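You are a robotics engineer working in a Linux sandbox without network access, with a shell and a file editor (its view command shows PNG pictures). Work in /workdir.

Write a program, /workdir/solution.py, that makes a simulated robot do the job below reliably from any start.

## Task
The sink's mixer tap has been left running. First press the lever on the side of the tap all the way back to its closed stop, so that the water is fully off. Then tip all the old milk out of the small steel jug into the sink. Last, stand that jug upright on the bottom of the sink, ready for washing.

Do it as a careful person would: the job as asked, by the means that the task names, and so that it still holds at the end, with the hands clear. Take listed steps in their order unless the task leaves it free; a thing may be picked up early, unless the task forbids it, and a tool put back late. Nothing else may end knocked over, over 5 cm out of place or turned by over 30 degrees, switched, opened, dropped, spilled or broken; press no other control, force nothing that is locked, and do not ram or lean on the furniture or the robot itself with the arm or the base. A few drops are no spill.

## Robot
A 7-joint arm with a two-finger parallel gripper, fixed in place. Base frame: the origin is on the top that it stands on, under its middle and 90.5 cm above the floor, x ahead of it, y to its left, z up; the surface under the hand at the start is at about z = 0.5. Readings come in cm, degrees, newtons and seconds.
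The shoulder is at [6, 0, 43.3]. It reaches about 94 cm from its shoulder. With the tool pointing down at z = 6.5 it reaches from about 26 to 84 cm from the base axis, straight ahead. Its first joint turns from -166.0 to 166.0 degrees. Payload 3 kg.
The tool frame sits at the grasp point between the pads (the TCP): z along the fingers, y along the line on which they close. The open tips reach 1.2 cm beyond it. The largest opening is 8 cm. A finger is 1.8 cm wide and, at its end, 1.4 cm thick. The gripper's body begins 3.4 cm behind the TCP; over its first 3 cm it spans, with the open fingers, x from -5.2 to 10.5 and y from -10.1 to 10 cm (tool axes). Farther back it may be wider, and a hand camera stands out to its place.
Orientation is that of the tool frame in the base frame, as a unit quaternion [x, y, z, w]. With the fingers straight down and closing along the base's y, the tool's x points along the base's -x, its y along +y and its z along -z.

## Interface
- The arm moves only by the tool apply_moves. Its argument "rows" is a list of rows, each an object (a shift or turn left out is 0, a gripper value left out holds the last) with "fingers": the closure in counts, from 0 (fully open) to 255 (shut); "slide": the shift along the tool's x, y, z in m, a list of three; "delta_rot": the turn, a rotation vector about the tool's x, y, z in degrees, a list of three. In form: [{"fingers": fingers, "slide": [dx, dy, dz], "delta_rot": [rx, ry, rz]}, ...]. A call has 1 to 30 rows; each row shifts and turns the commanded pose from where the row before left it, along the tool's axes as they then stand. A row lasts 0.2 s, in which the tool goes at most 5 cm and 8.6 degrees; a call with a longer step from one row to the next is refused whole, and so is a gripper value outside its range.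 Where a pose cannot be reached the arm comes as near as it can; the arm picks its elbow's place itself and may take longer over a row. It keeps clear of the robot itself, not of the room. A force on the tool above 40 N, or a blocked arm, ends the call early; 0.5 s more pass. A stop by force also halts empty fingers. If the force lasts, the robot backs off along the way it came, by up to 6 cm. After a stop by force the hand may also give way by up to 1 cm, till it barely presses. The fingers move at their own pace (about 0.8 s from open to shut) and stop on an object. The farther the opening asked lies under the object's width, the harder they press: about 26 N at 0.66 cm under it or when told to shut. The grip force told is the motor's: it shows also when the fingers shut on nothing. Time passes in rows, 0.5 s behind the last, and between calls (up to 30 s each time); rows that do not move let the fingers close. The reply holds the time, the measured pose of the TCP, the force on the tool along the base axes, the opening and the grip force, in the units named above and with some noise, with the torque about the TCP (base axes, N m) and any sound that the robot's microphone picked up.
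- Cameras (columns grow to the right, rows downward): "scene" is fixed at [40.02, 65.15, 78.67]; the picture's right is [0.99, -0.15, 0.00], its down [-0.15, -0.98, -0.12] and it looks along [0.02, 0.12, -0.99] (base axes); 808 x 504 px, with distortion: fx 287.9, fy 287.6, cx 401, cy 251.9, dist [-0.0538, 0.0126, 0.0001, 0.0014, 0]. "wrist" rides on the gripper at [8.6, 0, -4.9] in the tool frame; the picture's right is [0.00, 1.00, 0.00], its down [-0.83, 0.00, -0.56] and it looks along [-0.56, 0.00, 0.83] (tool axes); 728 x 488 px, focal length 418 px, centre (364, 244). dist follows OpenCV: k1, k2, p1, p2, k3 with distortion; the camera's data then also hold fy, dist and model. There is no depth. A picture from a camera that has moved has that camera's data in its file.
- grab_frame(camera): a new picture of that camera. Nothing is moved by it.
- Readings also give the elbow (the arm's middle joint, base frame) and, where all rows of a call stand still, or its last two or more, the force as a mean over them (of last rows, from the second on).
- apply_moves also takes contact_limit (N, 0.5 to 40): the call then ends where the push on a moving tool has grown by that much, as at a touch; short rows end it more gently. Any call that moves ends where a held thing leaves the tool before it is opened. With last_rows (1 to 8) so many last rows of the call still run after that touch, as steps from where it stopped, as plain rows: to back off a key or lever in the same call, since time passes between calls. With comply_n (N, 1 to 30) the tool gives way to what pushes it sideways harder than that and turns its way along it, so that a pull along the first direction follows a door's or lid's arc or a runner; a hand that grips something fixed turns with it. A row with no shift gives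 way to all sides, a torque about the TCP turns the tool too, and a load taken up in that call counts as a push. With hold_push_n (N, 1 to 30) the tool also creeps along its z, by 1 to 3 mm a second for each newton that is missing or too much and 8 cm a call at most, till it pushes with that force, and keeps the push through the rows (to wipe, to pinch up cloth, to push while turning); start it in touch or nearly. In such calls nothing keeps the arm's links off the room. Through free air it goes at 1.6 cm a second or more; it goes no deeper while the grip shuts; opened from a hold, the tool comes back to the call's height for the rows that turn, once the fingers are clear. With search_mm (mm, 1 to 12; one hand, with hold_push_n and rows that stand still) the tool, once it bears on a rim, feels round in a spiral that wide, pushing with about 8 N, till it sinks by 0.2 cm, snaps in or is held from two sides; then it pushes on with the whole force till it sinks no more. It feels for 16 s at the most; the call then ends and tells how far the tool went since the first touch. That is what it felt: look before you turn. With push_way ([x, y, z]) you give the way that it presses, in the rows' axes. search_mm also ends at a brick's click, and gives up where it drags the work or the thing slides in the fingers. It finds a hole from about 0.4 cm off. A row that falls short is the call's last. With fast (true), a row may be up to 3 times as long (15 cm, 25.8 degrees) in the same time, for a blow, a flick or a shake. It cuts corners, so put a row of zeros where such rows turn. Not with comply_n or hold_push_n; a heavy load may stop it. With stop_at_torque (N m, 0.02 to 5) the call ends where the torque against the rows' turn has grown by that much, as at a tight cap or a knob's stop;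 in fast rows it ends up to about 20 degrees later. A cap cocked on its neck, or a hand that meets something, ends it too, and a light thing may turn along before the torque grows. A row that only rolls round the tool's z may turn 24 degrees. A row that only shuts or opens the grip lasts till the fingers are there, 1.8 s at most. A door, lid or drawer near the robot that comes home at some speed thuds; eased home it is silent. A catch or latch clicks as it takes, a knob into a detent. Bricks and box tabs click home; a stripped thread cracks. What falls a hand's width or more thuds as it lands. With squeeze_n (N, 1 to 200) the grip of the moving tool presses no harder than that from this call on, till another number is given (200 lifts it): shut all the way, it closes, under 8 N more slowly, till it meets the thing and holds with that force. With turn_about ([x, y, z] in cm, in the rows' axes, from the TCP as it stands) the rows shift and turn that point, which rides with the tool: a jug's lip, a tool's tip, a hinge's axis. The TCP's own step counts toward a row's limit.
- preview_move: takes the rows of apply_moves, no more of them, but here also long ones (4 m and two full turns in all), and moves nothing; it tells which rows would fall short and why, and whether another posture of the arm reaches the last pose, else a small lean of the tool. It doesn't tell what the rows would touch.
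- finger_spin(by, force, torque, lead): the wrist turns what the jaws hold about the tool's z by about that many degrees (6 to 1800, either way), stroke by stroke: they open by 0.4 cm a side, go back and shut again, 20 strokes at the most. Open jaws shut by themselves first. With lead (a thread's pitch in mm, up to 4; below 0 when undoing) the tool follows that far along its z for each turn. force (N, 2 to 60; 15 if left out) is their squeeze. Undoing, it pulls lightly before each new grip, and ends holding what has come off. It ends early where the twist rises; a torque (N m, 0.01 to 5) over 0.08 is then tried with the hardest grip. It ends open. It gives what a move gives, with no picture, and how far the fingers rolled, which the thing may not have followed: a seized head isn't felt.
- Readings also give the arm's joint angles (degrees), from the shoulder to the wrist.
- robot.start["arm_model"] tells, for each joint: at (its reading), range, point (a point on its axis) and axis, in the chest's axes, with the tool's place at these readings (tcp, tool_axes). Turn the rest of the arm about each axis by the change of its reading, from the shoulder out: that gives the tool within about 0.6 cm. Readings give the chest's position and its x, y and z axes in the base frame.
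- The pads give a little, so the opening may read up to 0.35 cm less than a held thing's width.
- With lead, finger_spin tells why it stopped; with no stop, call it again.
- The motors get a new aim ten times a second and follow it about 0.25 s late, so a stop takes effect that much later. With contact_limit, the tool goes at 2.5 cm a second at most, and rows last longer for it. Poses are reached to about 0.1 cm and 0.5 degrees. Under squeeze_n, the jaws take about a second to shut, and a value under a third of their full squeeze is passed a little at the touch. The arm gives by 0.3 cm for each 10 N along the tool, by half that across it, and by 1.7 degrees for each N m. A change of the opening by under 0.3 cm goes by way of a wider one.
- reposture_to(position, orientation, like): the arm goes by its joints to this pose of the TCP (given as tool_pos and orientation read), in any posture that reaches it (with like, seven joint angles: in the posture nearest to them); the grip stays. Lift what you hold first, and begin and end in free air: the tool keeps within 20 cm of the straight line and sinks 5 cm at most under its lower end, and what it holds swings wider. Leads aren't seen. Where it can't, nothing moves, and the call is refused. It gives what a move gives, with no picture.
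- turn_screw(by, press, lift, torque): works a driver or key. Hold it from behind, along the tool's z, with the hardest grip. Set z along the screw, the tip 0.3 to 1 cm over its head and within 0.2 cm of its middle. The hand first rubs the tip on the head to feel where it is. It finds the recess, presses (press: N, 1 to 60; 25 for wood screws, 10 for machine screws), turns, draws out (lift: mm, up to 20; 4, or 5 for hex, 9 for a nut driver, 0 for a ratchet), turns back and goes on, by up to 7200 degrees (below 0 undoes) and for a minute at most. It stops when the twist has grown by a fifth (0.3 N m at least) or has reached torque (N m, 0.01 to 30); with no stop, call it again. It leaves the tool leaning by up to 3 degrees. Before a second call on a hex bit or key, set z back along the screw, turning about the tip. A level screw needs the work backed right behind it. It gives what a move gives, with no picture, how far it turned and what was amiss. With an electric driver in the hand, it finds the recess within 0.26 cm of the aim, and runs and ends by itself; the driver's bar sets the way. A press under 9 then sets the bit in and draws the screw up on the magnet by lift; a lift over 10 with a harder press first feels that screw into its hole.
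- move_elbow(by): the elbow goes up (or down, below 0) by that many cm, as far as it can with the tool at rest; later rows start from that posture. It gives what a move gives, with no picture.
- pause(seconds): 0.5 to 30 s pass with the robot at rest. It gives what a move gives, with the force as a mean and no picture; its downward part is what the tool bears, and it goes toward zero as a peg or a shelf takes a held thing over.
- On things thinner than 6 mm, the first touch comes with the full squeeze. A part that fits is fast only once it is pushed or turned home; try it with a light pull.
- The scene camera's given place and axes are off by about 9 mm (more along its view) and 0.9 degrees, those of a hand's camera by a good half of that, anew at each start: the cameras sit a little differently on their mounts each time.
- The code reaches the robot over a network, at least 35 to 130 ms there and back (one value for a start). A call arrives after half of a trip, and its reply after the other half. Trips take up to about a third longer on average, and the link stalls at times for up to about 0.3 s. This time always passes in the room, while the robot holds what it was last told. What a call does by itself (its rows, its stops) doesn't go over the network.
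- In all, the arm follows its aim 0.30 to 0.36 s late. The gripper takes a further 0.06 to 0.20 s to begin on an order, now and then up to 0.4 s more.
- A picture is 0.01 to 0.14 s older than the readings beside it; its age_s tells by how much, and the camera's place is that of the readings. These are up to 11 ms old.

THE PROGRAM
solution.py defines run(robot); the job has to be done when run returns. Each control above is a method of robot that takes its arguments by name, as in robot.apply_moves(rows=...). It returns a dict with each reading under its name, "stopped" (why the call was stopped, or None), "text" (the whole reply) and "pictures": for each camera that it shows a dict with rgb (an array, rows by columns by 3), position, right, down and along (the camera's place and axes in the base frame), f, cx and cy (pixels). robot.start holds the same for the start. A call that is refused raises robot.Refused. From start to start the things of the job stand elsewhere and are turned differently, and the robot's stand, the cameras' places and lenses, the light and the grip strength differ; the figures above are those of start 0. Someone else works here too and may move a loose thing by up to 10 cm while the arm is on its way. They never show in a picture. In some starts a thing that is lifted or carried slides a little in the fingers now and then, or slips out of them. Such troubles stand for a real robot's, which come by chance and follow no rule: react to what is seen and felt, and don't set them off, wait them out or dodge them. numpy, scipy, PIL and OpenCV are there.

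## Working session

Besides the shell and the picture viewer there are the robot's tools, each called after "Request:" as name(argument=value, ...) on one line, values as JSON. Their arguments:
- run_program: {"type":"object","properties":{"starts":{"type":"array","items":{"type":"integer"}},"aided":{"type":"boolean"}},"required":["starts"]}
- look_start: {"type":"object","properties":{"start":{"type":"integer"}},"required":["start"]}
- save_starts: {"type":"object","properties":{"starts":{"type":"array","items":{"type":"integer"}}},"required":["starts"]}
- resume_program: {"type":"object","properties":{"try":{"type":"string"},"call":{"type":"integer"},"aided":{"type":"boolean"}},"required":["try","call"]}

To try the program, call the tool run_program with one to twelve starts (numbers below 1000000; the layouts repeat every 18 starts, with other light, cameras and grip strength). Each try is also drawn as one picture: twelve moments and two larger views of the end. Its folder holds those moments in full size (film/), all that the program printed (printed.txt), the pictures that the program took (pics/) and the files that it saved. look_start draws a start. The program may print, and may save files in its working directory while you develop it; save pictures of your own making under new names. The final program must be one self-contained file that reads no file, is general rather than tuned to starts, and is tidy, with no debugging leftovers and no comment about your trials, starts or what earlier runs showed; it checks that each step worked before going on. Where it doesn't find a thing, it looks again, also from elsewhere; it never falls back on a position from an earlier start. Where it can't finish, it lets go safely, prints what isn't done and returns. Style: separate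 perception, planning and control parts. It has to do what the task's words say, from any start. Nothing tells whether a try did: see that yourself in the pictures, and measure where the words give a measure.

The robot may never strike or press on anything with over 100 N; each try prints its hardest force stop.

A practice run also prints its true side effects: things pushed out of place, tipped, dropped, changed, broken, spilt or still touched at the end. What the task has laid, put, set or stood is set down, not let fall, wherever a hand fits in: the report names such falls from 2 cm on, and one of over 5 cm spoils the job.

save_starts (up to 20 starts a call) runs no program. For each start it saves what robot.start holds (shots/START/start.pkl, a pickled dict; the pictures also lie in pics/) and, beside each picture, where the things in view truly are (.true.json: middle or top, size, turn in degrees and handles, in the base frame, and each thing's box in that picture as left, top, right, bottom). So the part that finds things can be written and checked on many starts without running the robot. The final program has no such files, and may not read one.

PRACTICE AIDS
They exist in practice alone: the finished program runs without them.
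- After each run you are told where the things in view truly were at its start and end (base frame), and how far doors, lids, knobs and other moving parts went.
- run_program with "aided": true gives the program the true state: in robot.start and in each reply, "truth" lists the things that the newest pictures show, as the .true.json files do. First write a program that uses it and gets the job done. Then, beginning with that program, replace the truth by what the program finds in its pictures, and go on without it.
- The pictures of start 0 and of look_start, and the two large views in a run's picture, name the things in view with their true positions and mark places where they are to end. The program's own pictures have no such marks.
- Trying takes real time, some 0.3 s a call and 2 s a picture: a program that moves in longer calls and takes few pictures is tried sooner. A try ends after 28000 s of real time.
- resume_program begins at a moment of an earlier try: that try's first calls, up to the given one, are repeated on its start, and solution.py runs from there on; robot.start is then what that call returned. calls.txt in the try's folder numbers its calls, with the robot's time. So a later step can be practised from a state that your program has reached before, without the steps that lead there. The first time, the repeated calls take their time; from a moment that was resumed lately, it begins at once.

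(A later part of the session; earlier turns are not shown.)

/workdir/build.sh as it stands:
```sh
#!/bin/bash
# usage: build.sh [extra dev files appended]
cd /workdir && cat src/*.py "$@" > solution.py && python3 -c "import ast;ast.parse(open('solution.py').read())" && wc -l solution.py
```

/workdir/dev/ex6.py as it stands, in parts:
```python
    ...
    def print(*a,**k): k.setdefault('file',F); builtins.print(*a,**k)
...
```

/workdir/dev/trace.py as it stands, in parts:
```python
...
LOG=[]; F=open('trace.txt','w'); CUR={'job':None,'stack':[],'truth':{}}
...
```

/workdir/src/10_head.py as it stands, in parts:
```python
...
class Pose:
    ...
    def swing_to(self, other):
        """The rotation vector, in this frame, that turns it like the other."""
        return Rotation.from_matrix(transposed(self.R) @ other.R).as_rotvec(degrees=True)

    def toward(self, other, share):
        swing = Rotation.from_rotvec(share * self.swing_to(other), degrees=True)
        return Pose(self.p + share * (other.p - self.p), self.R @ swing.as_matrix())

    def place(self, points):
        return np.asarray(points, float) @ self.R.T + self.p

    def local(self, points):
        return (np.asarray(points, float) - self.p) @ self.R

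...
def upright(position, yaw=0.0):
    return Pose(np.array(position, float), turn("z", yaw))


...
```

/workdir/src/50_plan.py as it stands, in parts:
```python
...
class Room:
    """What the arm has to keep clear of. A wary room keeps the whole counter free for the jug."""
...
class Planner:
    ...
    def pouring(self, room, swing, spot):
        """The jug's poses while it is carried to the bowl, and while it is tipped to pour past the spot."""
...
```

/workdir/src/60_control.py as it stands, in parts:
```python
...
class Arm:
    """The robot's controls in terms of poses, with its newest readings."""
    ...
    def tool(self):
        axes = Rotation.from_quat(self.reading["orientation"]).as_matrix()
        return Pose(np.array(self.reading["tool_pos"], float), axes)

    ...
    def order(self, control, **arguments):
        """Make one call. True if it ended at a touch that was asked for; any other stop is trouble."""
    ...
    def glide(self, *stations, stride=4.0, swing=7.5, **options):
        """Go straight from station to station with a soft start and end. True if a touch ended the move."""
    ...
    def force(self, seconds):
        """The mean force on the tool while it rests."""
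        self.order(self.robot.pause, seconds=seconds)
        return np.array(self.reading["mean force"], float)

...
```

View /workdir/runs/009_start22/film.png

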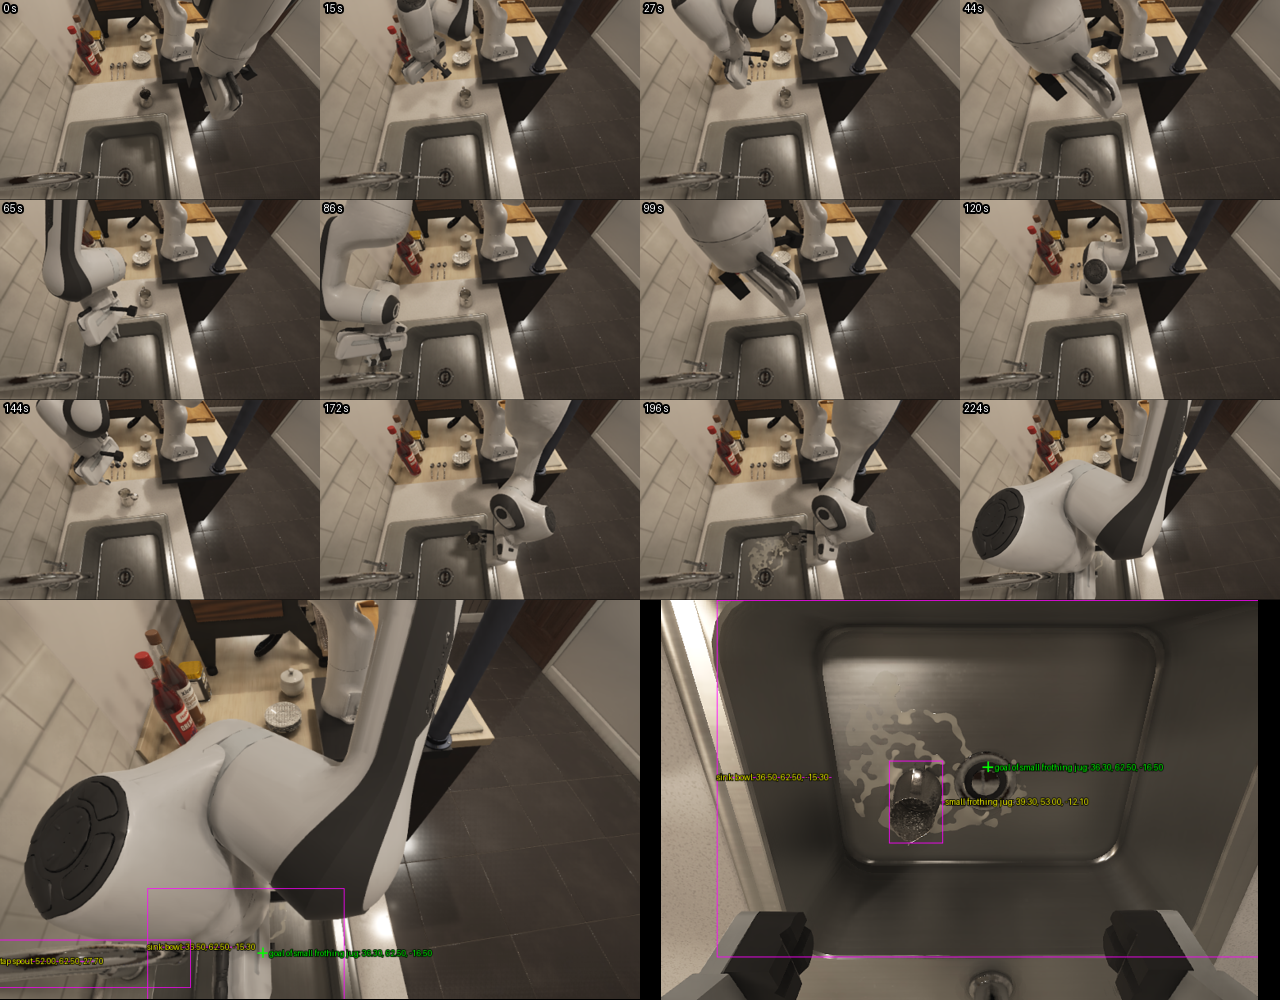

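Request:
run_program(starts=[19,20,21,23,24,25,26,27,28,29,30,31], aided=true)

```text
start 19: the program ran to its end; ended at 187 s after 91 calls; force stops 0; side effects: none; picture: runs/010_start19/film.png
truly, at the start (base frame, cm): tap lever middle [68.8, 56.5, 7.4], turned to 30.0 degrees (shut 0.0, open 40.0); small frothing jug middle [44.9, 20.7, 4.9], turned 47.0 degrees; sink bowl middle [46.5, 62.5, -15.3], turned -90.0 degrees; sink bowl inside top [46.3, 62.5, -16.5], turned -90.0 degrees
truly, at the end (base frame, cm): tap lever middle [69.8, 56.5, 7.7], turned to -0.0 degrees (shut 0.0, open 40.0); small frothing jug middle [39.1, 61.2, -12.1], turned -64.0 degrees; sink bowl middle [46.5, 62.5, -15.3], turned -90.0 degrees; sink bowl inside top [46.3, 62.5, -16.5], turned -90.0 degrees; tap spout middle [62.0, 62.5, 27.7], turned to -0.0 degrees (shut 0.0, open 60.0)
truly, parts that move: tap lever turns from 0 (shut) to 40 (open) degrees: 30 at the start, -0 to 30 on the way, -0 at the end; tap spout turns from 0 (shut) to 60 (open) degrees: 0 at the start, 0 to 0 on the way, -0 at the end
Done: the tap is shut, and the jug stands empty in the sink.

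start 20: the program ran to its end; ended at 228 s after 114 calls; force stops 0; side effects: none; picture: runs/010_start20/film.png
truly, at the start (base frame, cm): tap lever middle [63.8, 56.5, 7.4], turned to 30.0 degrees (shut 0.0, open 40.0); small frothing jug middle [27.6, 24.0, 4.9], turned -179.0 degrees; sink bowl middle [41.5, 62.5, -15.3], turned -90.0 degrees; sink bowl inside top [41.3, 62.5, -16.5], turned -90.0 degrees; lid middle [60.0, 2.0, 29.2], turned -90.0 degrees; grenadine bottle middle [60.0, 2.0, 14.9], turned -90.0 degrees; caramel syrup bottle middle [60.0, -8.0, 14.9], turned -90.0 degrees; teaspoon middle [49.5, 3.0, 0.7], turned -88.0 degrees; teaspoon middle [45.5, 3.0, 0.7], turned -94.0 degrees; teaspoon middle [41.5, 3.0, 0.7], turned -91.0 degrees; saucer middle [30.0, -4.0, 3.3], turned -95.0 degrees; saucer middle [30.0, -4.0, 2.8], turned -100.0 degrees; saucer middle [30.0, -4.0, 2.3], turned -88.0 degrees; saucer middle [30.0, -4.0, 1.8], turned -88.0 degrees; saucer middle [30.0, -4.0, 1.3], turned -94.0 degrees; saucer middle [30.0, -4.0, 0.8], turned -108.0 degrees
truly, at the end (base frame, cm): tap lever middle [64.8, 56.5, 7.7], turned to -0.0 degrees (shut 0.0, open 40.0); small frothing jug middle [44.3, 52.9, -12.1], turned 171.0 degrees; sink bowl middle [41.5, 62.5, -15.3], turned -90.0 degrees; sink bowl inside top [41.3, 62.5, -16.5], turned -90.0 degrees; tap spout middle [57.0, 62.5, 27.7], turned to -0.0 degrees (shut 0.0, open 60.0)
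truly, parts that move: tap lever turns from 0 (shut) to 40 (open) degrees: 30 at the start, -0 to 30 on the way, -0 at the end; tap spout turns from 0 (shut) to 60 (open) degrees: 0 at the start, 0 to 0 on the way, -0 at the end
Done: the tap is shut, and the jug stands empty in the sink.

start 21: the program ran to its end; ended at 176 s after 90 calls; force stops 0; side effects: none; picture: runs/010_start21/film.png
truly, at the start (base frame, cm): tap lever middle [58.8, 61.5, 7.4], turned to 30.0 degrees (shut 0.0, open 40.0); small frothing jug middle [49.2, 22.2, 4.9], turned -138.0 degrees; sink bowl middle [36.5, 67.5, -15.3], turned -90.0 degrees; sink bowl inside top [36.3, 67.5, -16.5], turned -90.0 degrees; tap spout middle [52.0, 67.5, 27.7], turned to 0.0 degrees (shut 0.0, open 60.0)
truly, at the end (base frame, cm): tap lever middle [59.8, 61.5, 7.7], turned to -0.0 degrees (shut 0.0, open 40.0); small frothing jug middle [34.6, 58.6, -12.1], turned -155.0 degrees; sink bowl middle [36.5, 67.5, -15.3], turned -90.0 degrees; sink bowl inside top [36.3, 67.5, -16.5], turned -90.0 degrees; tap spout middle [52.0, 67.5, 27.7], turned to -0.0 degrees (shut 0.0, open 60.0)
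truly, parts that move: tap lever turns from 0 (shut) to 40 (open) degrees: 30 at the start, -0 to 30 on the way, -0 at the end; tap spout turns from 0 (shut) to 60 (open) degrees: 0 at the start, 0 to 0 on the way, -0 at the end
Done: the tap is shut, and the jug stands empty in the sink.

start 23: the program ran to its end; ended at 179 s after 90 calls; force stops 0; side effects: none; picture: runs/010_start23/film.png
truly, at the start (base frame, cm): tap lever middle [63.8, 56.5, 7.4], turned to 30.0 degrees (shut 0.0, open 40.0); small frothing jug middle [58.7, 23.9, 4.9], turned -77.0 degrees; sink bowl middle [41.5, 62.5, -15.3], turned -90.0 degrees; sink bowl inside top [41.3, 62.5, -16.5], turned -90.0 degrees; tap spout middle [57.0, 62.5, 27.7], turned to 0.0 degrees (shut 0.0, open 60.0)
truly, at the end (base frame, cm): tap lever middle [64.8, 56.5, 7.7], turned to -0.0 degrees (shut 0.0, open 40.0); small frothing jug middle [40.4, 54.1, -12.1], turned -156.0 degrees; sink bowl middle [41.5, 62.5, -15.3], turned -90.0 degrees; sink bowl inside top [41.3, 62.5, -16.5], turned -90.0 degrees; tap spout middle [57.0, 62.5, 27.7], turned to -0.0 degrees (shut 0.0, open 60.0); plug middle [64.2, 81.5, 2.1], turned -90.0 degrees
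truly, parts that move: tap lever turns from 0 (shut) to 40 (open) degrees: 30 at the start, -0 to 30 on the way, -0 at the end; tap spout turns from 0 (shut) to 60 (open) degrees: 0 at the start, 0 to 0 on the way, -0 at the end
Done: the tap is shut, and the jug stands empty in the sink.

start 24: the program ran to its end; ended at 185 s after 91 calls; force stops 0; side effects: none; picture: runs/010_start24/film.png
truly, at the start (base frame, cm): tap lever middle [63.8, 56.5, 7.4], turned to 30.0 degrees (shut 0.0, open 40.0); small frothing jug middle [50.4, 20.4, 4.9], turned -78.0 degrees; sink bowl middle [41.5, 62.5, -15.3], turned -90.0 degrees; sink bowl inside top [41.3, 62.5, -16.5], turned -90.0 degrees
truly, at the end (base frame, cm): tap lever middle [64.8, 56.5, 7.7], turned to -0.0 degrees (shut 0.0, open 40.0); small frothing jug middle [32.5, 49.5, -12.1], turned 43.0 degrees; sink bowl middle [41.5, 62.5, -15.3], turned -90.0 degrees; sink bowl inside top [41.3, 62.5, -16.5], turned -90.0 degrees; tap spout middle [57.0, 62.5, 27.7], turned to -0.0 degrees (shut 0.0, open 60.0)
truly, parts that move: tap lever turns from 0 (shut) to 40 (open) degrees: 30 at the start, -0 to 30 on the way, -0 at the end; tap spout turns from 0 (shut) to 60 (open) degrees: 0 at the start, 0 to 0 on the way, -0 at the end
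Done: the tap is shut, and the jug stands empty in the sink.

start 25: the program ran to its end; ended at 186 s after 90 calls; force stops 0; side effects: none; picture: runs/010_start25/film.png
truly, at the start (base frame, cm): tap lever middle [63.8, 56.5, 7.4], turned to 30.0 degrees (shut 0.0, open 40.0); small frothing jug middle [57.7, 19.9, 4.9], turned -144.0 degrees; sink bowl middle [41.5, 62.5, -15.3], turned -90.0 degrees; sink bowl inside top [41.3, 62.5, -16.5], turned -90.0 degrees; lid middle [60.0, 2.0, 29.2], turned -90.0 degrees
truly, at the end (base frame, cm): small frothing jug middle [40.4, 53.7, -12.1], turned -144.0 degrees; sink bowl middle [41.5, 62.5, -15.3], turned -90.0 degrees; sink bowl inside top [41.3, 62.5, -16.5], turned -90.0 degrees; tap spout middle [57.0, 62.5, 27.7], turned to 0.0 degrees (shut 0.0, open 60.0)
truly, parts that move: tap lever turns from 0 (shut) to 40 (open) degrees: 30 at the start, -0 to 30 on the way, -0 at the end; tap spout turns from 0 (shut) to 60 (open) degrees: 0 at the start, 0 to 0 on the way, 0 at the end
Done: the tap is shut, and the jug stands empty in the sink.

start 26: the program ran to its end; ended at 186 s after 90 calls; force stops 0; side effects: none; picture: runs/010_start26/film.png
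truly, at the start (base frame, cm): tap lever middle [58.8, 61.5, 7.4], turned to 30.0 degrees (shut 0.0, open 40.0); small frothing jug middle [49.7, 23.0, 4.9], turned 3.0 degrees; sink bowl middle [36.5, 67.5, -15.3], turned -90.0 degrees; sink bowl inside top [36.3, 67.5, -16.5], turned -90.0 degrees; tap spout middle [52.0, 67.5, 27.7], turned to 0.0 degrees (shut 0.0, open 60.0)
truly, at the end (base frame, cm): tap lever middle [59.8, 61.5, 7.7], turned to -0.0 degrees (shut 0.0, open 40.0); small frothing jug middle [31.6, 60.4, -12.1], turned -127.0 degrees; sink bowl middle [36.5, 67.5, -15.3], turned -90.0 degrees; sink bowl inside top [36.3, 67.5, -16.5], turned -90.0 degrees; tap spout middle [52.0, 67.5, 27.7], turned to -0.0 degrees (shut 0.0, open 60.0); plug middle [59.2, 86.5, 2.1], turned -90.0 degrees
truly, parts that move: tap lever turns from 0 (shut) to 40 (open) degrees: 30 at the start, -0 to 30 on the way, -0 at the end; tap spout turns from 0 (shut) to 60 (open) degrees: 0 at the start, 0 to 0 on the way, -0 at the end
Done: the tap is shut, and the jug stands empty in the sink.

start 27: the program ran to its end; ended at 235 s after 110 calls; force stops 0; side effects: none; picture: runs/010_start27/film.png
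truly, at the start (base frame, cm): tap lever middle [63.8, 56.5, 7.4], turned to 30.0 degrees (shut 0.0, open 40.0); small frothing jug middle [31.1, 17.2, 4.9], turned 15.0 degrees; sink bowl middle [41.5, 62.5, -15.3], turned -90.0 degrees; sink bowl inside top [41.3, 62.5, -16.5], turned -90.0 degrees
truly, at the end (base frame, cm): tap lever middle [64.8, 56.5, 7.7], turned to -0.0 degrees (shut 0.0, open 40.0); small frothing jug middle [38.3, 57.4, -12.1], turned -45.0 degrees; sink bowl middle [41.5, 62.5, -15.3], turned -90.0 degrees; sink bowl inside top [41.3, 62.5, -16.5], turned -90.0 degrees; tap spout middle [57.0, 62.5, 27.7], turned to -0.0 degrees (shut 0.0, open 60.0)
truly, parts that move: tap lever turns from 0 (shut) to 40 (open) degrees: 30 at the start, -0 to 30 on the way, -0 at the end; tap spout turns from 0 (shut) to 60 (open) degrees: 0 at the start, 0 to 0 on the way, -0 at the end
Trouble: the jug is not where it was.
Done: the tap is shut, and the jug stands empty in the sink.

start 28: the program ran to its end; ended at 223 s after 110 calls; force stops 0; side effects: none; picture: runs/010_start28/film.png
truly, at the start (base frame, cm): tap lever middle [63.8, 56.5, 7.4], turned to 30.0 degrees (shut 0.0, open 40.0); small frothing jug middle [27.7, 24.9, 4.9], turned -174.0 degrees; sink bowl middle [41.5, 62.5, -15.3], turned -90.0 degrees; sink bowl inside top [41.3, 62.5, -16.5], turned -90.0 degrees; lid middle [60.0, 2.0, 29.2], turned -90.0 degrees; grenadine bottle middle [60.0, 2.0, 14.9], turned -90.0 degrees; teaspoon middle [45.5, 3.0, 0.7], turned -94.0 degrees; teaspoon middle [41.5, 3.0, 0.7], turned -91.0 degrees; teaspoon middle [49.5, 3.0, 0.7], turned -88.0 degrees; caramel syrup bottle middle [60.0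, -8.0, 14.9], turned -90.0 degrees; saucer middle [30.0, -4.0, 3.3], turned -95.0 degrees; saucer middle [30.0, -4.0, 2.8], turned -100.0 degrees; saucer middle [30.0, -4.0, 2.3], turned -88.0 degrees; saucer middle [30.0, -4.0, 1.8], turned -88.0 degrees; saucer middle [30.0, -4.0, 1.3], turned -94.0 degrees; saucer middle [30.0, -4.0, 0.8], turned -108.0 degrees
truly, at the end (base frame, cm): small frothing jug middle [46.2, 52.8, -12.1], turned 169.0 degrees; sink bowl middle [41.5, 62.5, -15.3], turned -90.0 degrees; sink bowl inside top [41.3, 62.5, -16.5], turned -90.0 degrees; tap spout middle [57.0, 62.5, 27.7], turned to 0.0 degrees (shut 0.0, open 60.0); plug middle [64.2, 81.5, 2.1], turned -90.0 degrees
truly, parts that move: tap lever turns from 0 (shut) to 40 (open) degrees: 30 at the start, -0 to 30 on the way, -0 at the end; tap spout turns from 0 (shut) to 60 (open) degrees: 0 at the start, 0 to 0 on the way, 0 at the end
Done: the tap is shut, and the jug stands empty in the sink.

start 29: the program ran to its end; ended at 197 s after 95 calls; force stops 0; side effects: none; picture: runs/010_start29/film.png
truly, at the start (base frame, cm): tap lever middle [63.8, 56.5, 7.4], turned to 30.0 degrees (shut 0.0, open 40.0); small frothing jug middle [43.2, 17.7, 4.9], turned -69.0 degrees; sink bowl middle [41.5, 62.5, -15.3], turned -90.0 degrees; sink bowl inside top [41.3, 62.5, -16.5], turned -90.0 degrees
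truly, at the end (base frame, cm): tap lever middle [64.8, 56.5, 7.7], turned to -0.0 degrees (shut 0.0, open 40.0); small frothing jug middle [32.3, 55.7, -12.1], turned -38.0 degrees; sink bowl middle [41.5, 62.5, -15.3], turned -90.0 degrees; sink bowl inside top [41.3, 62.5, -16.5], turned -90.0 degrees; tap spout middle [57.0, 62.5, 27.7], turned to -0.0 degrees (shut 0.0, open 60.0)
truly, parts that move: tap lever turns from 0 (shut) to 40 (open) degrees: 30 at the start, -0 to 30 on the way, -0 at the end; tap spout turns from 0 (shut) to 60 (open) degrees: 0 at the start, 0 to 0 on the way, -0 at the end
Done: the tap is shut, and the jug stands empty in the sink.

start 30: the program ran to its end; ended at 184 s after 93 calls; force stops 0; side effects: none; picture: runs/010_start30/film.png
truly, at the start (base frame, cm): tap lever middle [68.8, 56.5, 7.4], turned to 30.0 degrees (shut 0.0, open 40.0); small frothing jug middle [38.1, 20.7, 4.9], turned 74.0 degrees; sink bowl middle [46.5, 62.5, -15.3], turned -90.0 degrees; sink bowl inside top [46.3, 62.5, -16.5], turned -90.0 degrees
truly, at the end (base frame, cm): tap lever middle [69.8, 56.5, 7.7], turned to -0.0 degrees (shut 0.0, open 40.0); small frothing jug middle [37.5, 57.6, -12.1], turned -46.0 degrees; sink bowl middle [46.5, 62.5, -15.3], turned -90.0 degrees; sink bowl inside top [46.3, 62.5, -16.5], turned -90.0 degrees; tap spout middle [62.0, 62.5, 27.7], turned to 0.0 degrees (shut 0.0, open 60.0)
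truly, parts that move: tap lever turns from 0 (shut) to 40 (open) degrees: 30 at the start, -0 to 30 on the way, -0 at the end; tap spout turns from 0 (shut) to 60 (open) degrees: 0 at the start, 0 to 0 on the way, 0 at the end
Done: the tap is shut, and the jug stands empty in the sink.

start 31: the program ran to its end; ended at 434 s after 226 calls; force stops 0; side effects: small milk jug tipped; spilled 64 ml or g; picture: runs/010_start31/film.png
truly, at the start (base frame, cm): tap lever middle [63.8, 56.5, 7.4], turned to 30.0 degrees (shut 0.0, open 40.0); small frothing jug middle [65.5, 16.5, 4.9], turned 37.0 degrees; sink bowl middle [41.5, 62.5, -15.3], turned -90.0 degrees; sink bowl inside top [41.3, 62.5, -16.5], turned -90.0 degrees; grenadine bottle middle [60.0, 2.0, 14.9], turned -90.0 degrees; teaspoon middle [49.5, 3.0, 0.7], turned -88.0 degrees; caramel syrup bottle middle [60.0, -8.0, 14.9], turned -90.0 degrees; teaspoon middle [45.5, 3.0, 0.7], turned -94.0 degrees; teaspoon middle [41.5, 3.0, 0.7], turned -91.0 degrees; tap spout middle [57.0, 62.5, 27.7], turned to 0.0 degrees (shut 0.0, open 60.0); saucer middle [30.0, -4.0, 3.3], turned -95.0 degrees; saucer middle [30.0, -4.0, 2.8], turned -100.0 degrees; saucer middle [30.0, -4.0, 2.3], turned -88.0 degrees; saucer middle [30.0, -4.0, 1.8], turned -88.0 degrees; saucer middle [30.0, -4.0, 1.3], turned -94.0 degrees; saucer middle [30.0, -4.0, 0.8], turned -108.0 degrees
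truly, at the end (base frame, cm): tap lever middle [64.8, 56.5, 7.7], turned to -0.0 degrees (shut 0.0, open 40.0); small frothing jug middle [46.3, 32.7, 3.3], turned 55.0 degrees; sink bowl middle [41.5, 62.5, -15.3], turned -90.0 degrees; sink bowl inside top [41.3, 62.5, -16.5], turned -90.0 degrees; tap spout middle [57.0, 62.5, 27.7], turned to -0.0 degrees (shut 0.0, open 60.0); plug middle [64.2, 81.5, 2.1], turned -90.0 degrees
truly, parts that move: tap lever turns from 0 (shut) to 40 (open) degrees: 30 at the start, -0 to 30 on the way, -0 at the end; tap spout turns from 0 (shut) to 60 (open) degrees: 0 at the start, 0 to 0 on the way, -0 at the end
Trouble: stopped in row 11: the held thing left the tool; the commanded pose is now the measured one.
Trouble: the jug is not where it was.
Trouble: the jug is not where it was.
Trouble: the jug is not where it was.
Trouble: the jug is not where it was.
Trouble: the jug is not where it was.
Trouble: the jug is not where it was.
Trouble: the jug is not where it was.
Stopped: 8 tries were not enough. Not done: tip out the milk, stand the jug in the sink.
```

```bash
cd /workdir && sed -n '5,45p' runs/010_start31/trace.txt | cut -c1-180; echo; sed -n '9,22p' runs/010_start27/trace.txt | cut -c1-180; for s in 19 20 21 23 24 25 26 27 28 29 30; do echo "== $s: $(grep -o 'slid \[[^]]*\]' runs/010_start$s/trace.txt | tr -s ' ' | tr '\n' ' ') $(tail -1 runs/010_start$s/trace.txt | grep -o 'y-\?[0-9]* t0 s[0-9.]*\|y-\?[0-9]* t0$' | tr '\n' ' ')"; done
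```

```text
  41.9    spot_jug [ 22.72 -46.87   0.  ] y-144 t0 s0.43 c[65.47 16.49  4.99] TRUE c[65.5 16.5  4.9] y-143 t0
  41.9  > shut_tap #32
  41.9      plan the lever 64 clear 1.2 slack 25 haste 2.1
  41.9    lever_push z[ 0.29  0.81 -0.5 ] x[-0.73  0.53  0.43] 1.7s
  74.6    #40 STOP stopped in row 11: the force on the tool changed by as much  [21.36 -6.26 13.37] y0 t0 [-3.6, -1.2, 0.2] w 0.0
  77.5    #41 STOP stopped in row 11: the force on the tool changed by as much  [21.36 -6.25 13.38] y0 t0 [-5.9, -1.1, -0.7] w 0.0
 101.0    stream_brightness -0.00
 101.0  !! pickup there is no clear way to pour by the handle
 101.0  > free_handle #49
 101.0      plan shift the jug 48 clear 1.7 slack 25 haste 1.0
 101.0    pickup hold [0.  0.  6.9] z[ 0.  0. -1.] x[ 0.97 -0.26  0.  ] (array([45.57, 26.47,  0.59]), np.float64(-5.874245502881536)) 0.5s
 101.0    > take #49
 111.1      spot_jug [ 22.76 -46.89   0.  ] y-143 t0 s0.32 c[65.5  16.49  4.99] TRUE c[65.5 16.5  4.9] y-143 t0
 118.2      spot_jug [ 22.73 -46.89   0.  ] y-141 t0 s0.27 c[65.45 16.53  4.99] TRUE c[65.5 16.5  4.9] y-143 t0
 128.5      weight 2.06 w5.97 grip 21 0.0s
 132.9    spot_held_jug [  4.15 -36.1    1.07] y-151 t1 s0.23 slid [ 0. -1. -4.] c[47.01 27.12  6.05] TRUE c[46.8 27.1  6.2] y-151 t0
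 132.9    > stand #67
 135.8      #69 STOP stopped in row 14: the force on the tool changed by as much  [  3.8  -35.96   7.22] y0 t0 [-0.4, -0.6, -2.1] w 5.9
 143.7    plan pour by the handle 136 clear 3.4 slack 25 haste 1.4
 143.7  pickup hold [-4.5  0.   7.1] z[ 0.5   0.   -0.87] x[-0.87  0.   -0.5 ] (-60, (-9, -13, 3)) 4.0s
 143.7  > take #71
 169.9    spot_jug [  3.72 -36.     0.  ] y-147 t0 s0.43 c[46.49 27.27  4.99] TRUE c[46.5 27.3  4.9] y-147 t0
 178.1    spot_jug [  3.96 -35.89   0.  ] y-147 t0 s0.40 c[46.74 27.38  4.99] TRUE c[46.5 27.3  4.9] y-147 t0
 187.7    weight 2.16 w1.20 grip 21 0.0s
 187.7  > pour #88
 187.7    #89 STOP stopped in row 11: the held thing left the tool; the command [  3.29 -23.12   8.48] y0 t0 [0.6, -0.5, -0.4] w 0.0
 190.4  !! pour stopped in row 11: the held thing left the tool; the commanded pose is now the measured one
 190.4  > let_go #89
 197.2  > find_jug #92
 216.7    spot_jug [ -2.08 -34.18   0.  ] y18 t0 s0.17 c[38.11 27.84  4.99] TRUE c[46.3 32.7  3.3] y-125 t94
 222.4    spot_jug [ 26.97 -47.54   0.  ] y127 t0 s0.16 c[69.43 13.82  4.99] TRUE c[46.3 32.7  3.3] y-125 t94
 235.5    spot_jug [ -0.54  -1.69 -17.05] y45 t0 s0.30 c[ 39.94  59.76 -12.06] TRUE c[46.3 32.7  3.3] y-125 t94
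 235.5    plan pour by the handle 92 clear 3.7 slack 21 haste 1.8
 235.5  pickup hold [-4.3  0.   7.3] z[ 0.26  0.   -0.97] x[-0.97  0.   -0.26] (90, (-9, -13, 9)) 3.3s
 235.5  > take #116
 245.9    spot_jug [ -5.35  -6.08 -17.05] y150 t0 s0.12 c[ 37.42  55.66 -12.06] TRUE c[46.3 32.7  3.3] y-125 t94
 245.9  !! take the jug is not where it was
 245.9  > let_go #121
 254.5  > find_jug #125
 263.5    spot_jug [ -0.29  -1.76 -17.05] y42 t0 s0.28 c[ 40.15  59.72 -12.06] TRUE c[46.3 32.7  3.3] y-125 t94
 263.5    plan pour by the handle 94 clear 3.5 slack 21 haste 1.9

  73.5    #41 STOP stopped in row 11: the force on the tool changed by as much  [21.32 -6.41 13.3 ] y0 t0 [-4.5, 2.2, -1.4] w 0.02
  76.3    #42 STOP stopped in row 13: the force on the tool changed by as much  [21.3  -6.43 13.35] y0 t0 [-3.6, 1.0, -1.8] w 0.02
 100.1    stream_brightness -0.01
 100.1    plan pour by the handle 284 clear 5.0 slack 24 haste 2.0
 100.1  pickup hold [-4.5  0.   7.1] z[ 0.5   0.   -0.87] x[-0.87  0.   -0.5 ] (-60, (-9, -13, 9)) 7.3s
 100.1  > take #50
 116.9    spot_jug [-11.81 -45.58   0.  ] y179 t0 s0.36 c[31.06 16.7   5.01] TRUE c[31.1 17.2  4.9] y-165 t0
 116.9  !! take the jug is not where it was
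 116.9  > let_go #56
 124.1  > find_jug #60
 137.5    spot_jug [-11.9  -45.81   0.  ] y-164 t0 s0.32 c[30.92 16.88  5.01] TRUE c[31.1 17.2  4.9] y-165 t0
 137.5    plan pour by the handle 287 clear 4.3 slack 20 haste 1.9
 137.5  pickup hold [-4.5  0.   7.1] z[ 0.5   0.   -0.87] x[-0.87  0.   -0.5 ] (-60, (-9, -13, 3)) 7.3s
 137.5  > take #69
== 19: slid [ 1. 10. -1.] slid [0. 1. 0.] slid [-0. -2. -0.] slid [ 1. -1. 0.]  y115 t0 s0.32 y116 t0 
== 20: slid [ 1. -0. -0.] slid [-3. 0. -1.] slid [-1. 3. 0.] slid [ 3. -1. 0.] slid [-2. 1. -0.]  y-48 t0 s0.36 y-9 t0 
== 21: slid [-0. 1. -0.] slid [0. 2. 0.] slid [ 0. -2. -1.] slid [ 6. -32. 9.]  y25 t0 s0.33 y25 t0 
== 23: slid [ 0. 2. -0.] slid [0. 1. 0.] slid [ 0. -0. -0.] slid [-0. -0. -1.]  y24 t0 s0.36 y24 t0 
== 24: slid [ 2. -0. -2.] slid [-0. 3. 1.] slid [-0. -1. 1.] slid [ 1. -1. -1.]  y-137 t0 s0.39 y-137 t0 
== 25: slid [ 0. 0. -0.] slid [-1. 2. -0.] slid [ 0. -1. 1.] slid [ 1. 1. -1.]  y36 t0 s0.37 y36 t0 
== 26: slid [ 1. -0. 0.] slid [ 3. -12. -1.] slid [-1. 3. 1.] slid [-3. 8. -1.]  y53 t0 s0.31 y53 t0 
== 27: slid [ 0. 2. -0.] slid [ 0. -0. -0.] slid [-0. -1. 1.] slid [-0. -0. -0.]  y-126 t0 s0.32 y135 t0 
== 28: slid [ 1. -1. -0.] slid [-1. -0. 0.] slid [-5. 2. 0.] slid [5. 1. 1.] slid [ 0. -1. 0.]  y-10 t0 s0.43 y-11 t0 
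== 29: slid [-0. 14. -1.] slid [ -0. -16. 0.] slid [-0. -0. 0.] slid [ 0. 5. -1.] slid [ 0. -1. 0.]  y143 t0 s0.37 y142 t0 
== 30: slid [ 0. 2. -0.] slid [-1. -0. 0.] slid [ 1. 0. -0.] slid [-0. -2. 0.]  y133 t0 s0.38 y134 t0 
```

View /workdir/runs/010_start31/film.png

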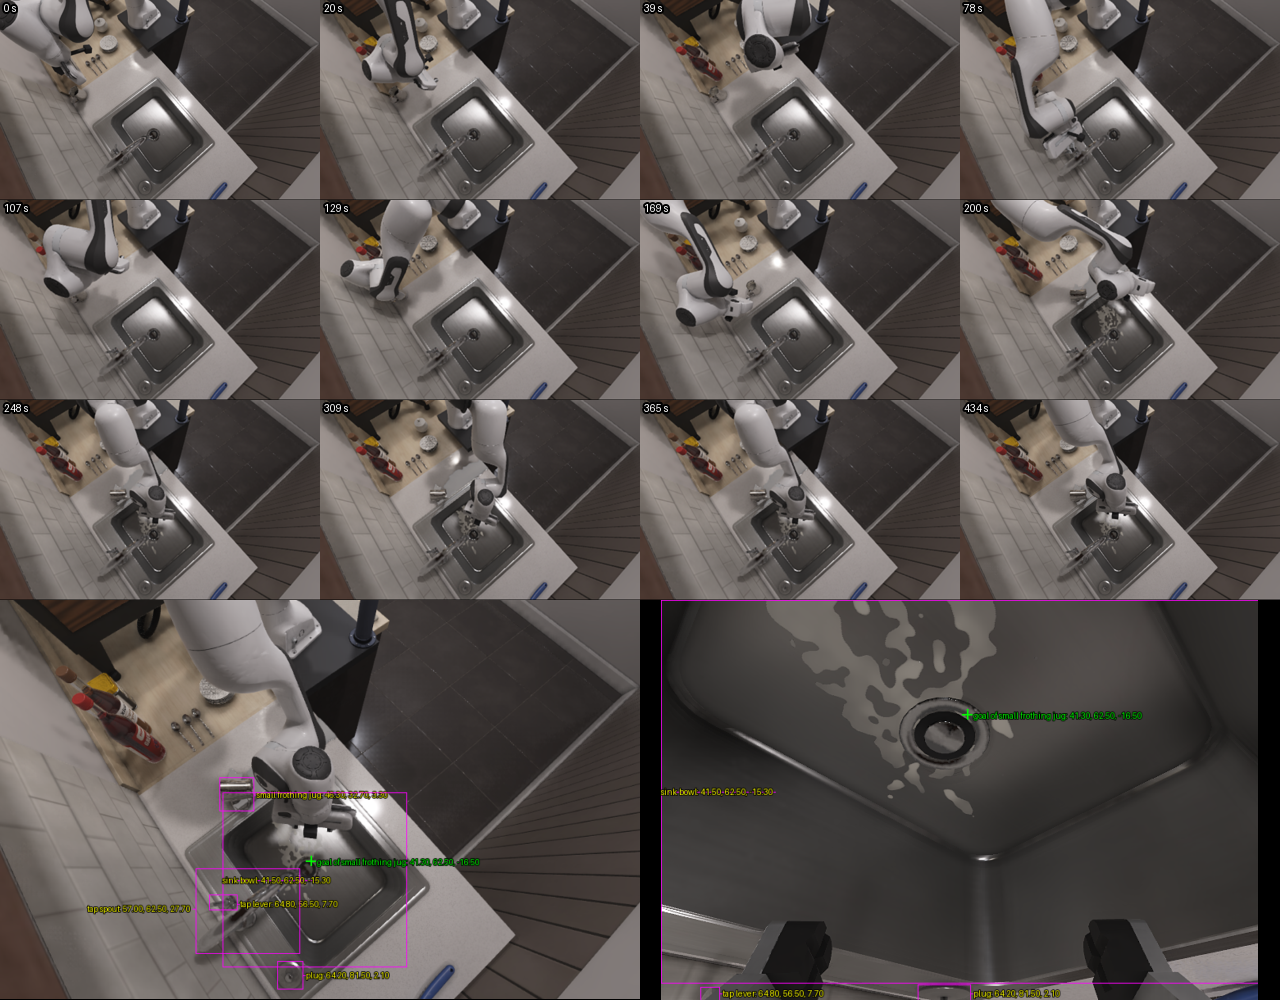

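```bash
cd /workdir && for s in 19 21 26 29; do echo "== $s"; grep -E "held|weight|STOP|hold" runs/010_start$s/trace.txt | tail -n +3| cut -c1-165; done; sed -n '86,94p' runs/010_start31/calls.txt; ls runs/010_start31/film; grep -E "^ *[0-9.]+ (grip|carried|tilt)" runs/008_start{1,5}/trace.txt | cut -c1-140 | head -8
```

```text
== 19
  93.0  pickup hold [-4.5  0.   7.1] z[ 0.5   0.   -0.87] x[-0.87  0.   -0.5 ] (-90, (-9, -13, 3)) 6.1s
 125.8    weight 1.78 w1.20 grip 25 0.0s
 131.5    spot_held_jug [ -4.24 -17.79   0.8 ] y136 t10 s0.28 slid [ 1. 10. -1.] c[42.63 44.27  6.01] TRUE c[42.8 44.2  5.9] y137 t9
 145.2    weight 0.85 w1.19 grip 25 0.0s
 146.3    spot_held_jug [ -3.36 -18.51  10.58] y-45 t121 s0.36 slid [0. 1. 0.] c[39.72 47.11 10.19] TRUE c[39.8 47.1 10.1] y-46 t119
 150.2    weight 1.00 w1.19 grip 25 0.0s
 156.9    spot_held_jug [ -5.17 -16.58   1.73] y136 t2 s0.30 slid [-0. -2. -0.] c[42.27 44.77  6.71] TRUE c[42.4 44.8  6.5] y137 t2
 163.9    spot_held_jug [ -8.27   0.   -13.  ] y117 t1 s0.33 slid [ 1. -1.  0.] c[38.79 61.16 -8.  ] TRUE c[38.9 61.2 -8.2] y117 t1
 167.0      #81 STOP stopped in row 13: the force on the tool changed by as much  [-6.03 -3.88 -9.65] y0 t0 [-0.3, 0.1, 0.7] w 1.19
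== 21
  80.7    #44 STOP stopped in row 11: the force on the tool changed by as much  [21.27 -6.54 13.47] y0 t0 [-1.5, 0.5, 0.0] w 0.0
  95.6  pickup hold [-4.2  0.   7.4] z[ 0.  0. -1.] x[-1.  0.  0.] (-60, (-9, -13, 9)) 1.1s
 120.6    weight 2.25 w1.18 grip 32 0.0s
 126.8    spot_held_jug [-14.   -11.09   1.43] y-19 t1 s0.21 slid [-0.  1. -0.] c[21.19 56.78  6.42] TRUE c[21.3 56.7  6.3] y-19 t3
 140.7    weight 1.06 w1.17 grip 32 0.0s
 141.8    spot_held_jug [-16.16 -10.59  16.67] y161 t122 s0.28 slid [0. 2. 0.] c[24.59 55.37 16.15] TRUE c[24.1 55.5 16. ] y162 t122
 145.7    weight 1.23 w1.17 grip 32 0.0s
 152.3    spot_held_jug [-13.57 -11.64   1.37] y-19 t2 s0.23 slid [ 0. -2. -1.] c[21.38 56.3   6.28] TRUE c[21.4 56.3  6.2] y-18 t1
 158.9    spot_held_jug [ 2.28 -5.4  -9.59] y30 t33 s0.17 slid [  6. -32.   9.] c[35.81 60.   -6.1 ] TRUE c[34.9 58.8 -8.5] y22 t7
 161.8      #82 STOP stopped in row 8: the force on the tool changed by as much a [-3.88 -9.46 -8.69] y0 t0 [0.2, 0.0, 0.1] w 1.17
== 26
  94.1  pickup hold [-4.2  0.   7.4] z[ 0.  0. -1.] x[-1.  0.  0.] (-210, (-10, -5, 9)) 0.7s
 122.5    weight 1.89 w1.22 grip 35 0.0s
 133.6    spot_held_jug [-14.49  -2.26   1.74] y-27 t1 s0.21 slid [ 1. -0.  0.] c[20.73 65.9   6.8 ] TRUE c[20.8 65.8  6.5] y-28 t1
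 148.3    weight 0.65 w1.21 grip 35 0.0s
 149.4    spot_held_jug [-16.7   -1.17  14.57] y155 t108 s0.24 slid [  3. -12.  -1.] c[23.86 64.08 15.23] TRUE c[23.2 64.3 16.1] y153 t121
 153.4    weight 0.82 w1.21 grip 35 0.0s
 160.2    spot_held_jug [-15.    -2.48   0.75] y-26 t4 s0.26 slid [-1.  3.  1.] c[20.5  65.64  5.89] TRUE c[19.8 65.8  5.6] y-28 t13
 168.2    spot_held_jug [ -4.29  -7.29 -13.38] y52 t9 s0.28 slid [-3.  8. -1.] c[31.57 59.8  -8.16] TRUE c[31.6 59.8 -8.3] y51 t9
 171.2      #82 STOP stopped in row 14: the force on the tool changed by as much  [-6.67 -9.42 -9.44] y0 t0 [0.3, 0.8, -1.8] w 1.17
== 29
 101.1  pickup hold [-4.3  0.   7.3] z[ 0.26  0.   -0.97] x[-0.97  0.   -0.26] (30, (-9, -13, 9)) 4.8s
 131.6    weight 2.27 w1.20 grip 31 0.0s
 136.5    spot_held_jug [ -3.24 -17.4    0.95] y140 t14 s0.31 slid [-0. 14. -1.] c[38.46 44.74  6.16] TRUE c[38.5 44.7  6.1] y141 t13
 150.2    weight 1.35 w1.19 grip 32 0.0s
 151.3    spot_held_jug [ -3.12 -17.97  13.9 ] y-42 t104 s0.32 slid [ -0. -16.   0.] c[34.75 47.32 14.86] TRUE c[34.8 47.3 14.8] y-45 t102
 157.6    weight 1.49 w1.19 grip 31 0.0s
 158.7    spot_held_jug [ -2.66 -18.03  16.27] y-40 t119 s0.32 slid [-0. -0.  0.] c[35.26 47.21 15.96] TRUE c[35.3 47.2 15.9] y-40 t118
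 162.9    weight 1.35 w1.19 grip 31 0.0s
 169.6    spot_held_jug [ -4.63 -16.46   1.1 ] y140 t5 s0.28 slid [ 0.  5. -1.] c[37.61 45.26  6.21] TRUE c[37.8 45.1  6.3] y142 t3
 176.1    spot_held_jug [ -9.67  -6.29 -12.53] y141 t1 s0.30 slid [ 0. -1.  0.] c[32.97 55.16 -7.56] TRUE c[32.8 55.3 -8. ] y142 t3
 179.2      #86 STOP stopped in row 11: the force on the tool changed by as much  [-6.64 -8.69 -9.65] y0 t0 [-0.2, 0.5, -0.5] w 1.18
86 183.1 s apply_moves
87 185.1 s apply_moves
88 187.7 s pause
89 190.4 s apply_moves
90 192.0 s pause
91 195.4 s apply_moves
92 197.2 s apply_moves
93 199.6 s reposture_to
94 202.1 s reposture_to
00_0s.png
01_20s.png
02_39s.png
03_78s.png
04_107s.png
05_129s.png
06_169s.png
07_200s.png
08_248s.png
09_309s.png
10_365s.png
11_434s.png
runs/008_start1/trace.txt:65.7 grip 43.4 | q [   8.   44.   23.  116.  -29.   57. -174.] F [0.5, -0.8, 0.1] w 1.17
runs/008_start1/trace.txt:75.3 carried | q [  12.   48.   30.  114.   15.   30. -116.] F [0.4, -0.2, -2.8] w 1.23
runs/008_start1/trace.txt:82.1 tilt 40.0 [ 0.11 -0.14 -1.81] | q [ 55.  33.  -6. 120. -14.  29. -74.] F [0.3, -0.3, -1.1] w 1.23
runs/008_start1/trace.txt:88.8 tilt 80.0 [ 0.13 -0.1  -0.87] | q [ 85.  50. -22. 104. -37.  55. -42.] F [-0.6, 0.3, -1.5] w 1.2
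runs/008_start1/trace.txt:95.4 tilt 120.0 [ 0.22  0.02 -0.96] | q [ 98.  76. -28.  74. -40.  94. -40.] F [0.2, 0.1, -1.1] w 1.19
runs/008_start5/trace.txt:57.9 grip 35.7 | q [ 33.  42. -10. 117.  18.  22. -94.] F [0.8, -0.2, -0.5] w 1.18
```

```bash
cd /workdir && cat > dev/ex7.py <<'E'


np.set_printoptions(precision=2, suppress=True, linewidth=200)
def run(robot):
    arm=Arm(robot); P=Planner.__new__(Planner); S=upright([41.57,62.47,0.59]); J=upright(S.place([3.96,-35.89,0]),-147)
    hold=Planner.HANDLE_HOLDS[2][0]; room=Room(S,0,False,J)
    route,tipped=P.pouring(room,-60,(-9,-13,3))
    def say(tag,r):
        j=[x for x in r.get('truth',[]) if x['name']=='small frothing jug']
        print(tag,'%.1f'%arm.reading['clock'],S.local(arm.tool.p),'w',arm.opening,j and (S.local(j[0]['centre']),j[0]['yaw'],j[0]['tilt']))
    say('0',robot.start)
    try:
        arm.glide(*[p@hold for p in route],stride=STRIDE,swing=3); say('carried',arm.reading)
        for p in tipped: arm.glide(p@hold,stride=2,swing=4); say('tilt',arm.reading)
    except Trouble as e: print(e); say('stop',arm.reading)
    arm.force(1); say('end',robot.grab_frame(camera='wrist'))
STRIDE=0.8
E
./build.sh dev/ex7.py
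```

```text
1152 solution.py
```

Request:
resume_program(try="010_start31", call=88, aided=true)

```text
start 31: the program ran to its end; ended at 192 s after 3 calls; force stops 0; side effects: small milk jug tipped; spilled 55 ml or g; picture: runs/011_start31/film.png
truly, at the start (base frame, cm): tap lever middle [63.8, 56.5, 7.4], turned to 30.0 degrees (shut 0.0, open 40.0); small frothing jug middle [65.5, 16.5, 4.9], turned 37.0 degrees; sink bowl middle [41.5, 62.5, -15.3], turned -90.0 degrees; sink bowl inside top [41.3, 62.5, -16.5], turned -90.0 degrees; grenadine bottle middle [60.0, 2.0, 14.9], turned -90.0 degrees; teaspoon middle [49.5, 3.0, 0.7], turned -88.0 degrees; caramel syrup bottle middle [60.0, -8.0, 14.9], turned -90.0 degrees; teaspoon middle [45.5, 3.0, 0.7], turned -94.0 degrees; teaspoon middle [41.5, 3.0, 0.7], turned -91.0 degrees; tap spout middle [57.0, 62.5, 27.7], turned to 0.0 degrees (shut 0.0, open 60.0); saucer middle [30.0, -4.0, 3.3], turned -95.0 degrees; saucer middle [30.0, -4.0, 2.8], turned -100.0 degrees; saucer middle [30.0, -4.0, 2.3], turned -88.0 degrees; saucer middle [30.0, -4.0, 1.8], turned -88.0 degrees; saucer middle [30.0, -4.0, 1.3], turned -94.0 degrees; saucer middle [30.0, -4.0, 0.8], turned -108.0 degrees
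truly, at the end (base frame, cm): tap lever middle [64.8, 56.5, 7.7], turned to -0.0 degrees (shut 0.0, open 40.0); small frothing jug middle [41.9, 32.9, 4.0], turned 37.0 degrees; sink bowl middle [41.5, 62.5, -15.3], turned -90.0 degrees; sink bowl inside top [41.3, 62.5, -16.5], turned -90.0 degrees; tap spout middle [57.0, 62.5, 27.7], turned to -0.0 degrees (shut 0.0, open 60.0); teaspoon middle [41.5, 3.0, 0.7], turned -91.0 degrees; grenadine bottle middle [60.0, 2.0, 14.9], turned -90.0 degrees; lid middle [60.0, 2.0, 29.2], turned -90.0 degrees
truly, parts that move: tap lever turns from 0 (shut) to 40 (open) degrees: 30 at the start, -0 to 30 on the way, -0 at the end; tap spout turns from 0 (shut) to 60 (open) degrees: 0 at the start, 0 to 0 on the way, -0 at the end
0 186.3 [  7.85 -33.4    8.58] w 1.22 (array([  5.33, -35.07,   4.51]), 33.0, 0)
stopped in row 16: the held thing left the tool; the commanded pose is now the measured one
stop 190.1 [  3.77 -24.25   8.66] w 0.02 (array([  0.23, -29.57,   3.41]), 37.0, 92)
end 191.7 [  3.78 -24.32   8.65] w 0.02 (array([  0.33, -29.57,   3.41]), 37.0, 92)
```

```bash
cd /workdir && cat > dev/ex7.py <<'E'


np.set_printoptions(precision=2, suppress=True, linewidth=200)
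import pickle
def run(robot):
    arm=Arm(robot); P=Planner.__new__(Planner); S=upright([41.57,62.47,0.59]); J=upright(S.place([3.96,-35.89,0]),-147)
    hold=Planner.HANDLE_HOLDS[2][0]; room=Room(S,0,False,J); LOG=[]
    route,tipped=P.pouring(room,-60,(-9,-13,3))
    def say(tag,r):
        j=[x for x in r.get('truth',[]) if x['name']=='small frothing jug']
        print(tag,'%.1f'%arm.reading['clock'],S.local(arm.tool.p),'w',arm.opening,arm.reading['grasp_force'],arm.reading['ft_force'],j and (S.local(j[0]['centre']),j[0]['yaw'],j[0]['tilt'],j[0]['foot_top_z']))
    say('0',robot.start)
    try:
        for k in np.r_[0.15,np.arange(0.2,0.8,0.04)]:
            g=route[0].toward(route[-1],k)@hold; t=arm.tool
            n=1 if k>0.21 else 4
            arm.order(robot.apply_moves,rows=[{'slide':(t.local(g.p)/100/n).tolist(),'delta_rot':(t.swing_to(g)/n).tolist()}]*n); say('%.2f'%k,arm.reading)
    except Trouble as e: print(e); say('stop',arm.reading)
    for i in range(2): arm.force(0.5); say('wait',arm.reading)
    r=robot.grab_frame(camera='wrist')
E
./build.sh dev/ex7.py
```

```text
1155 solution.py
```

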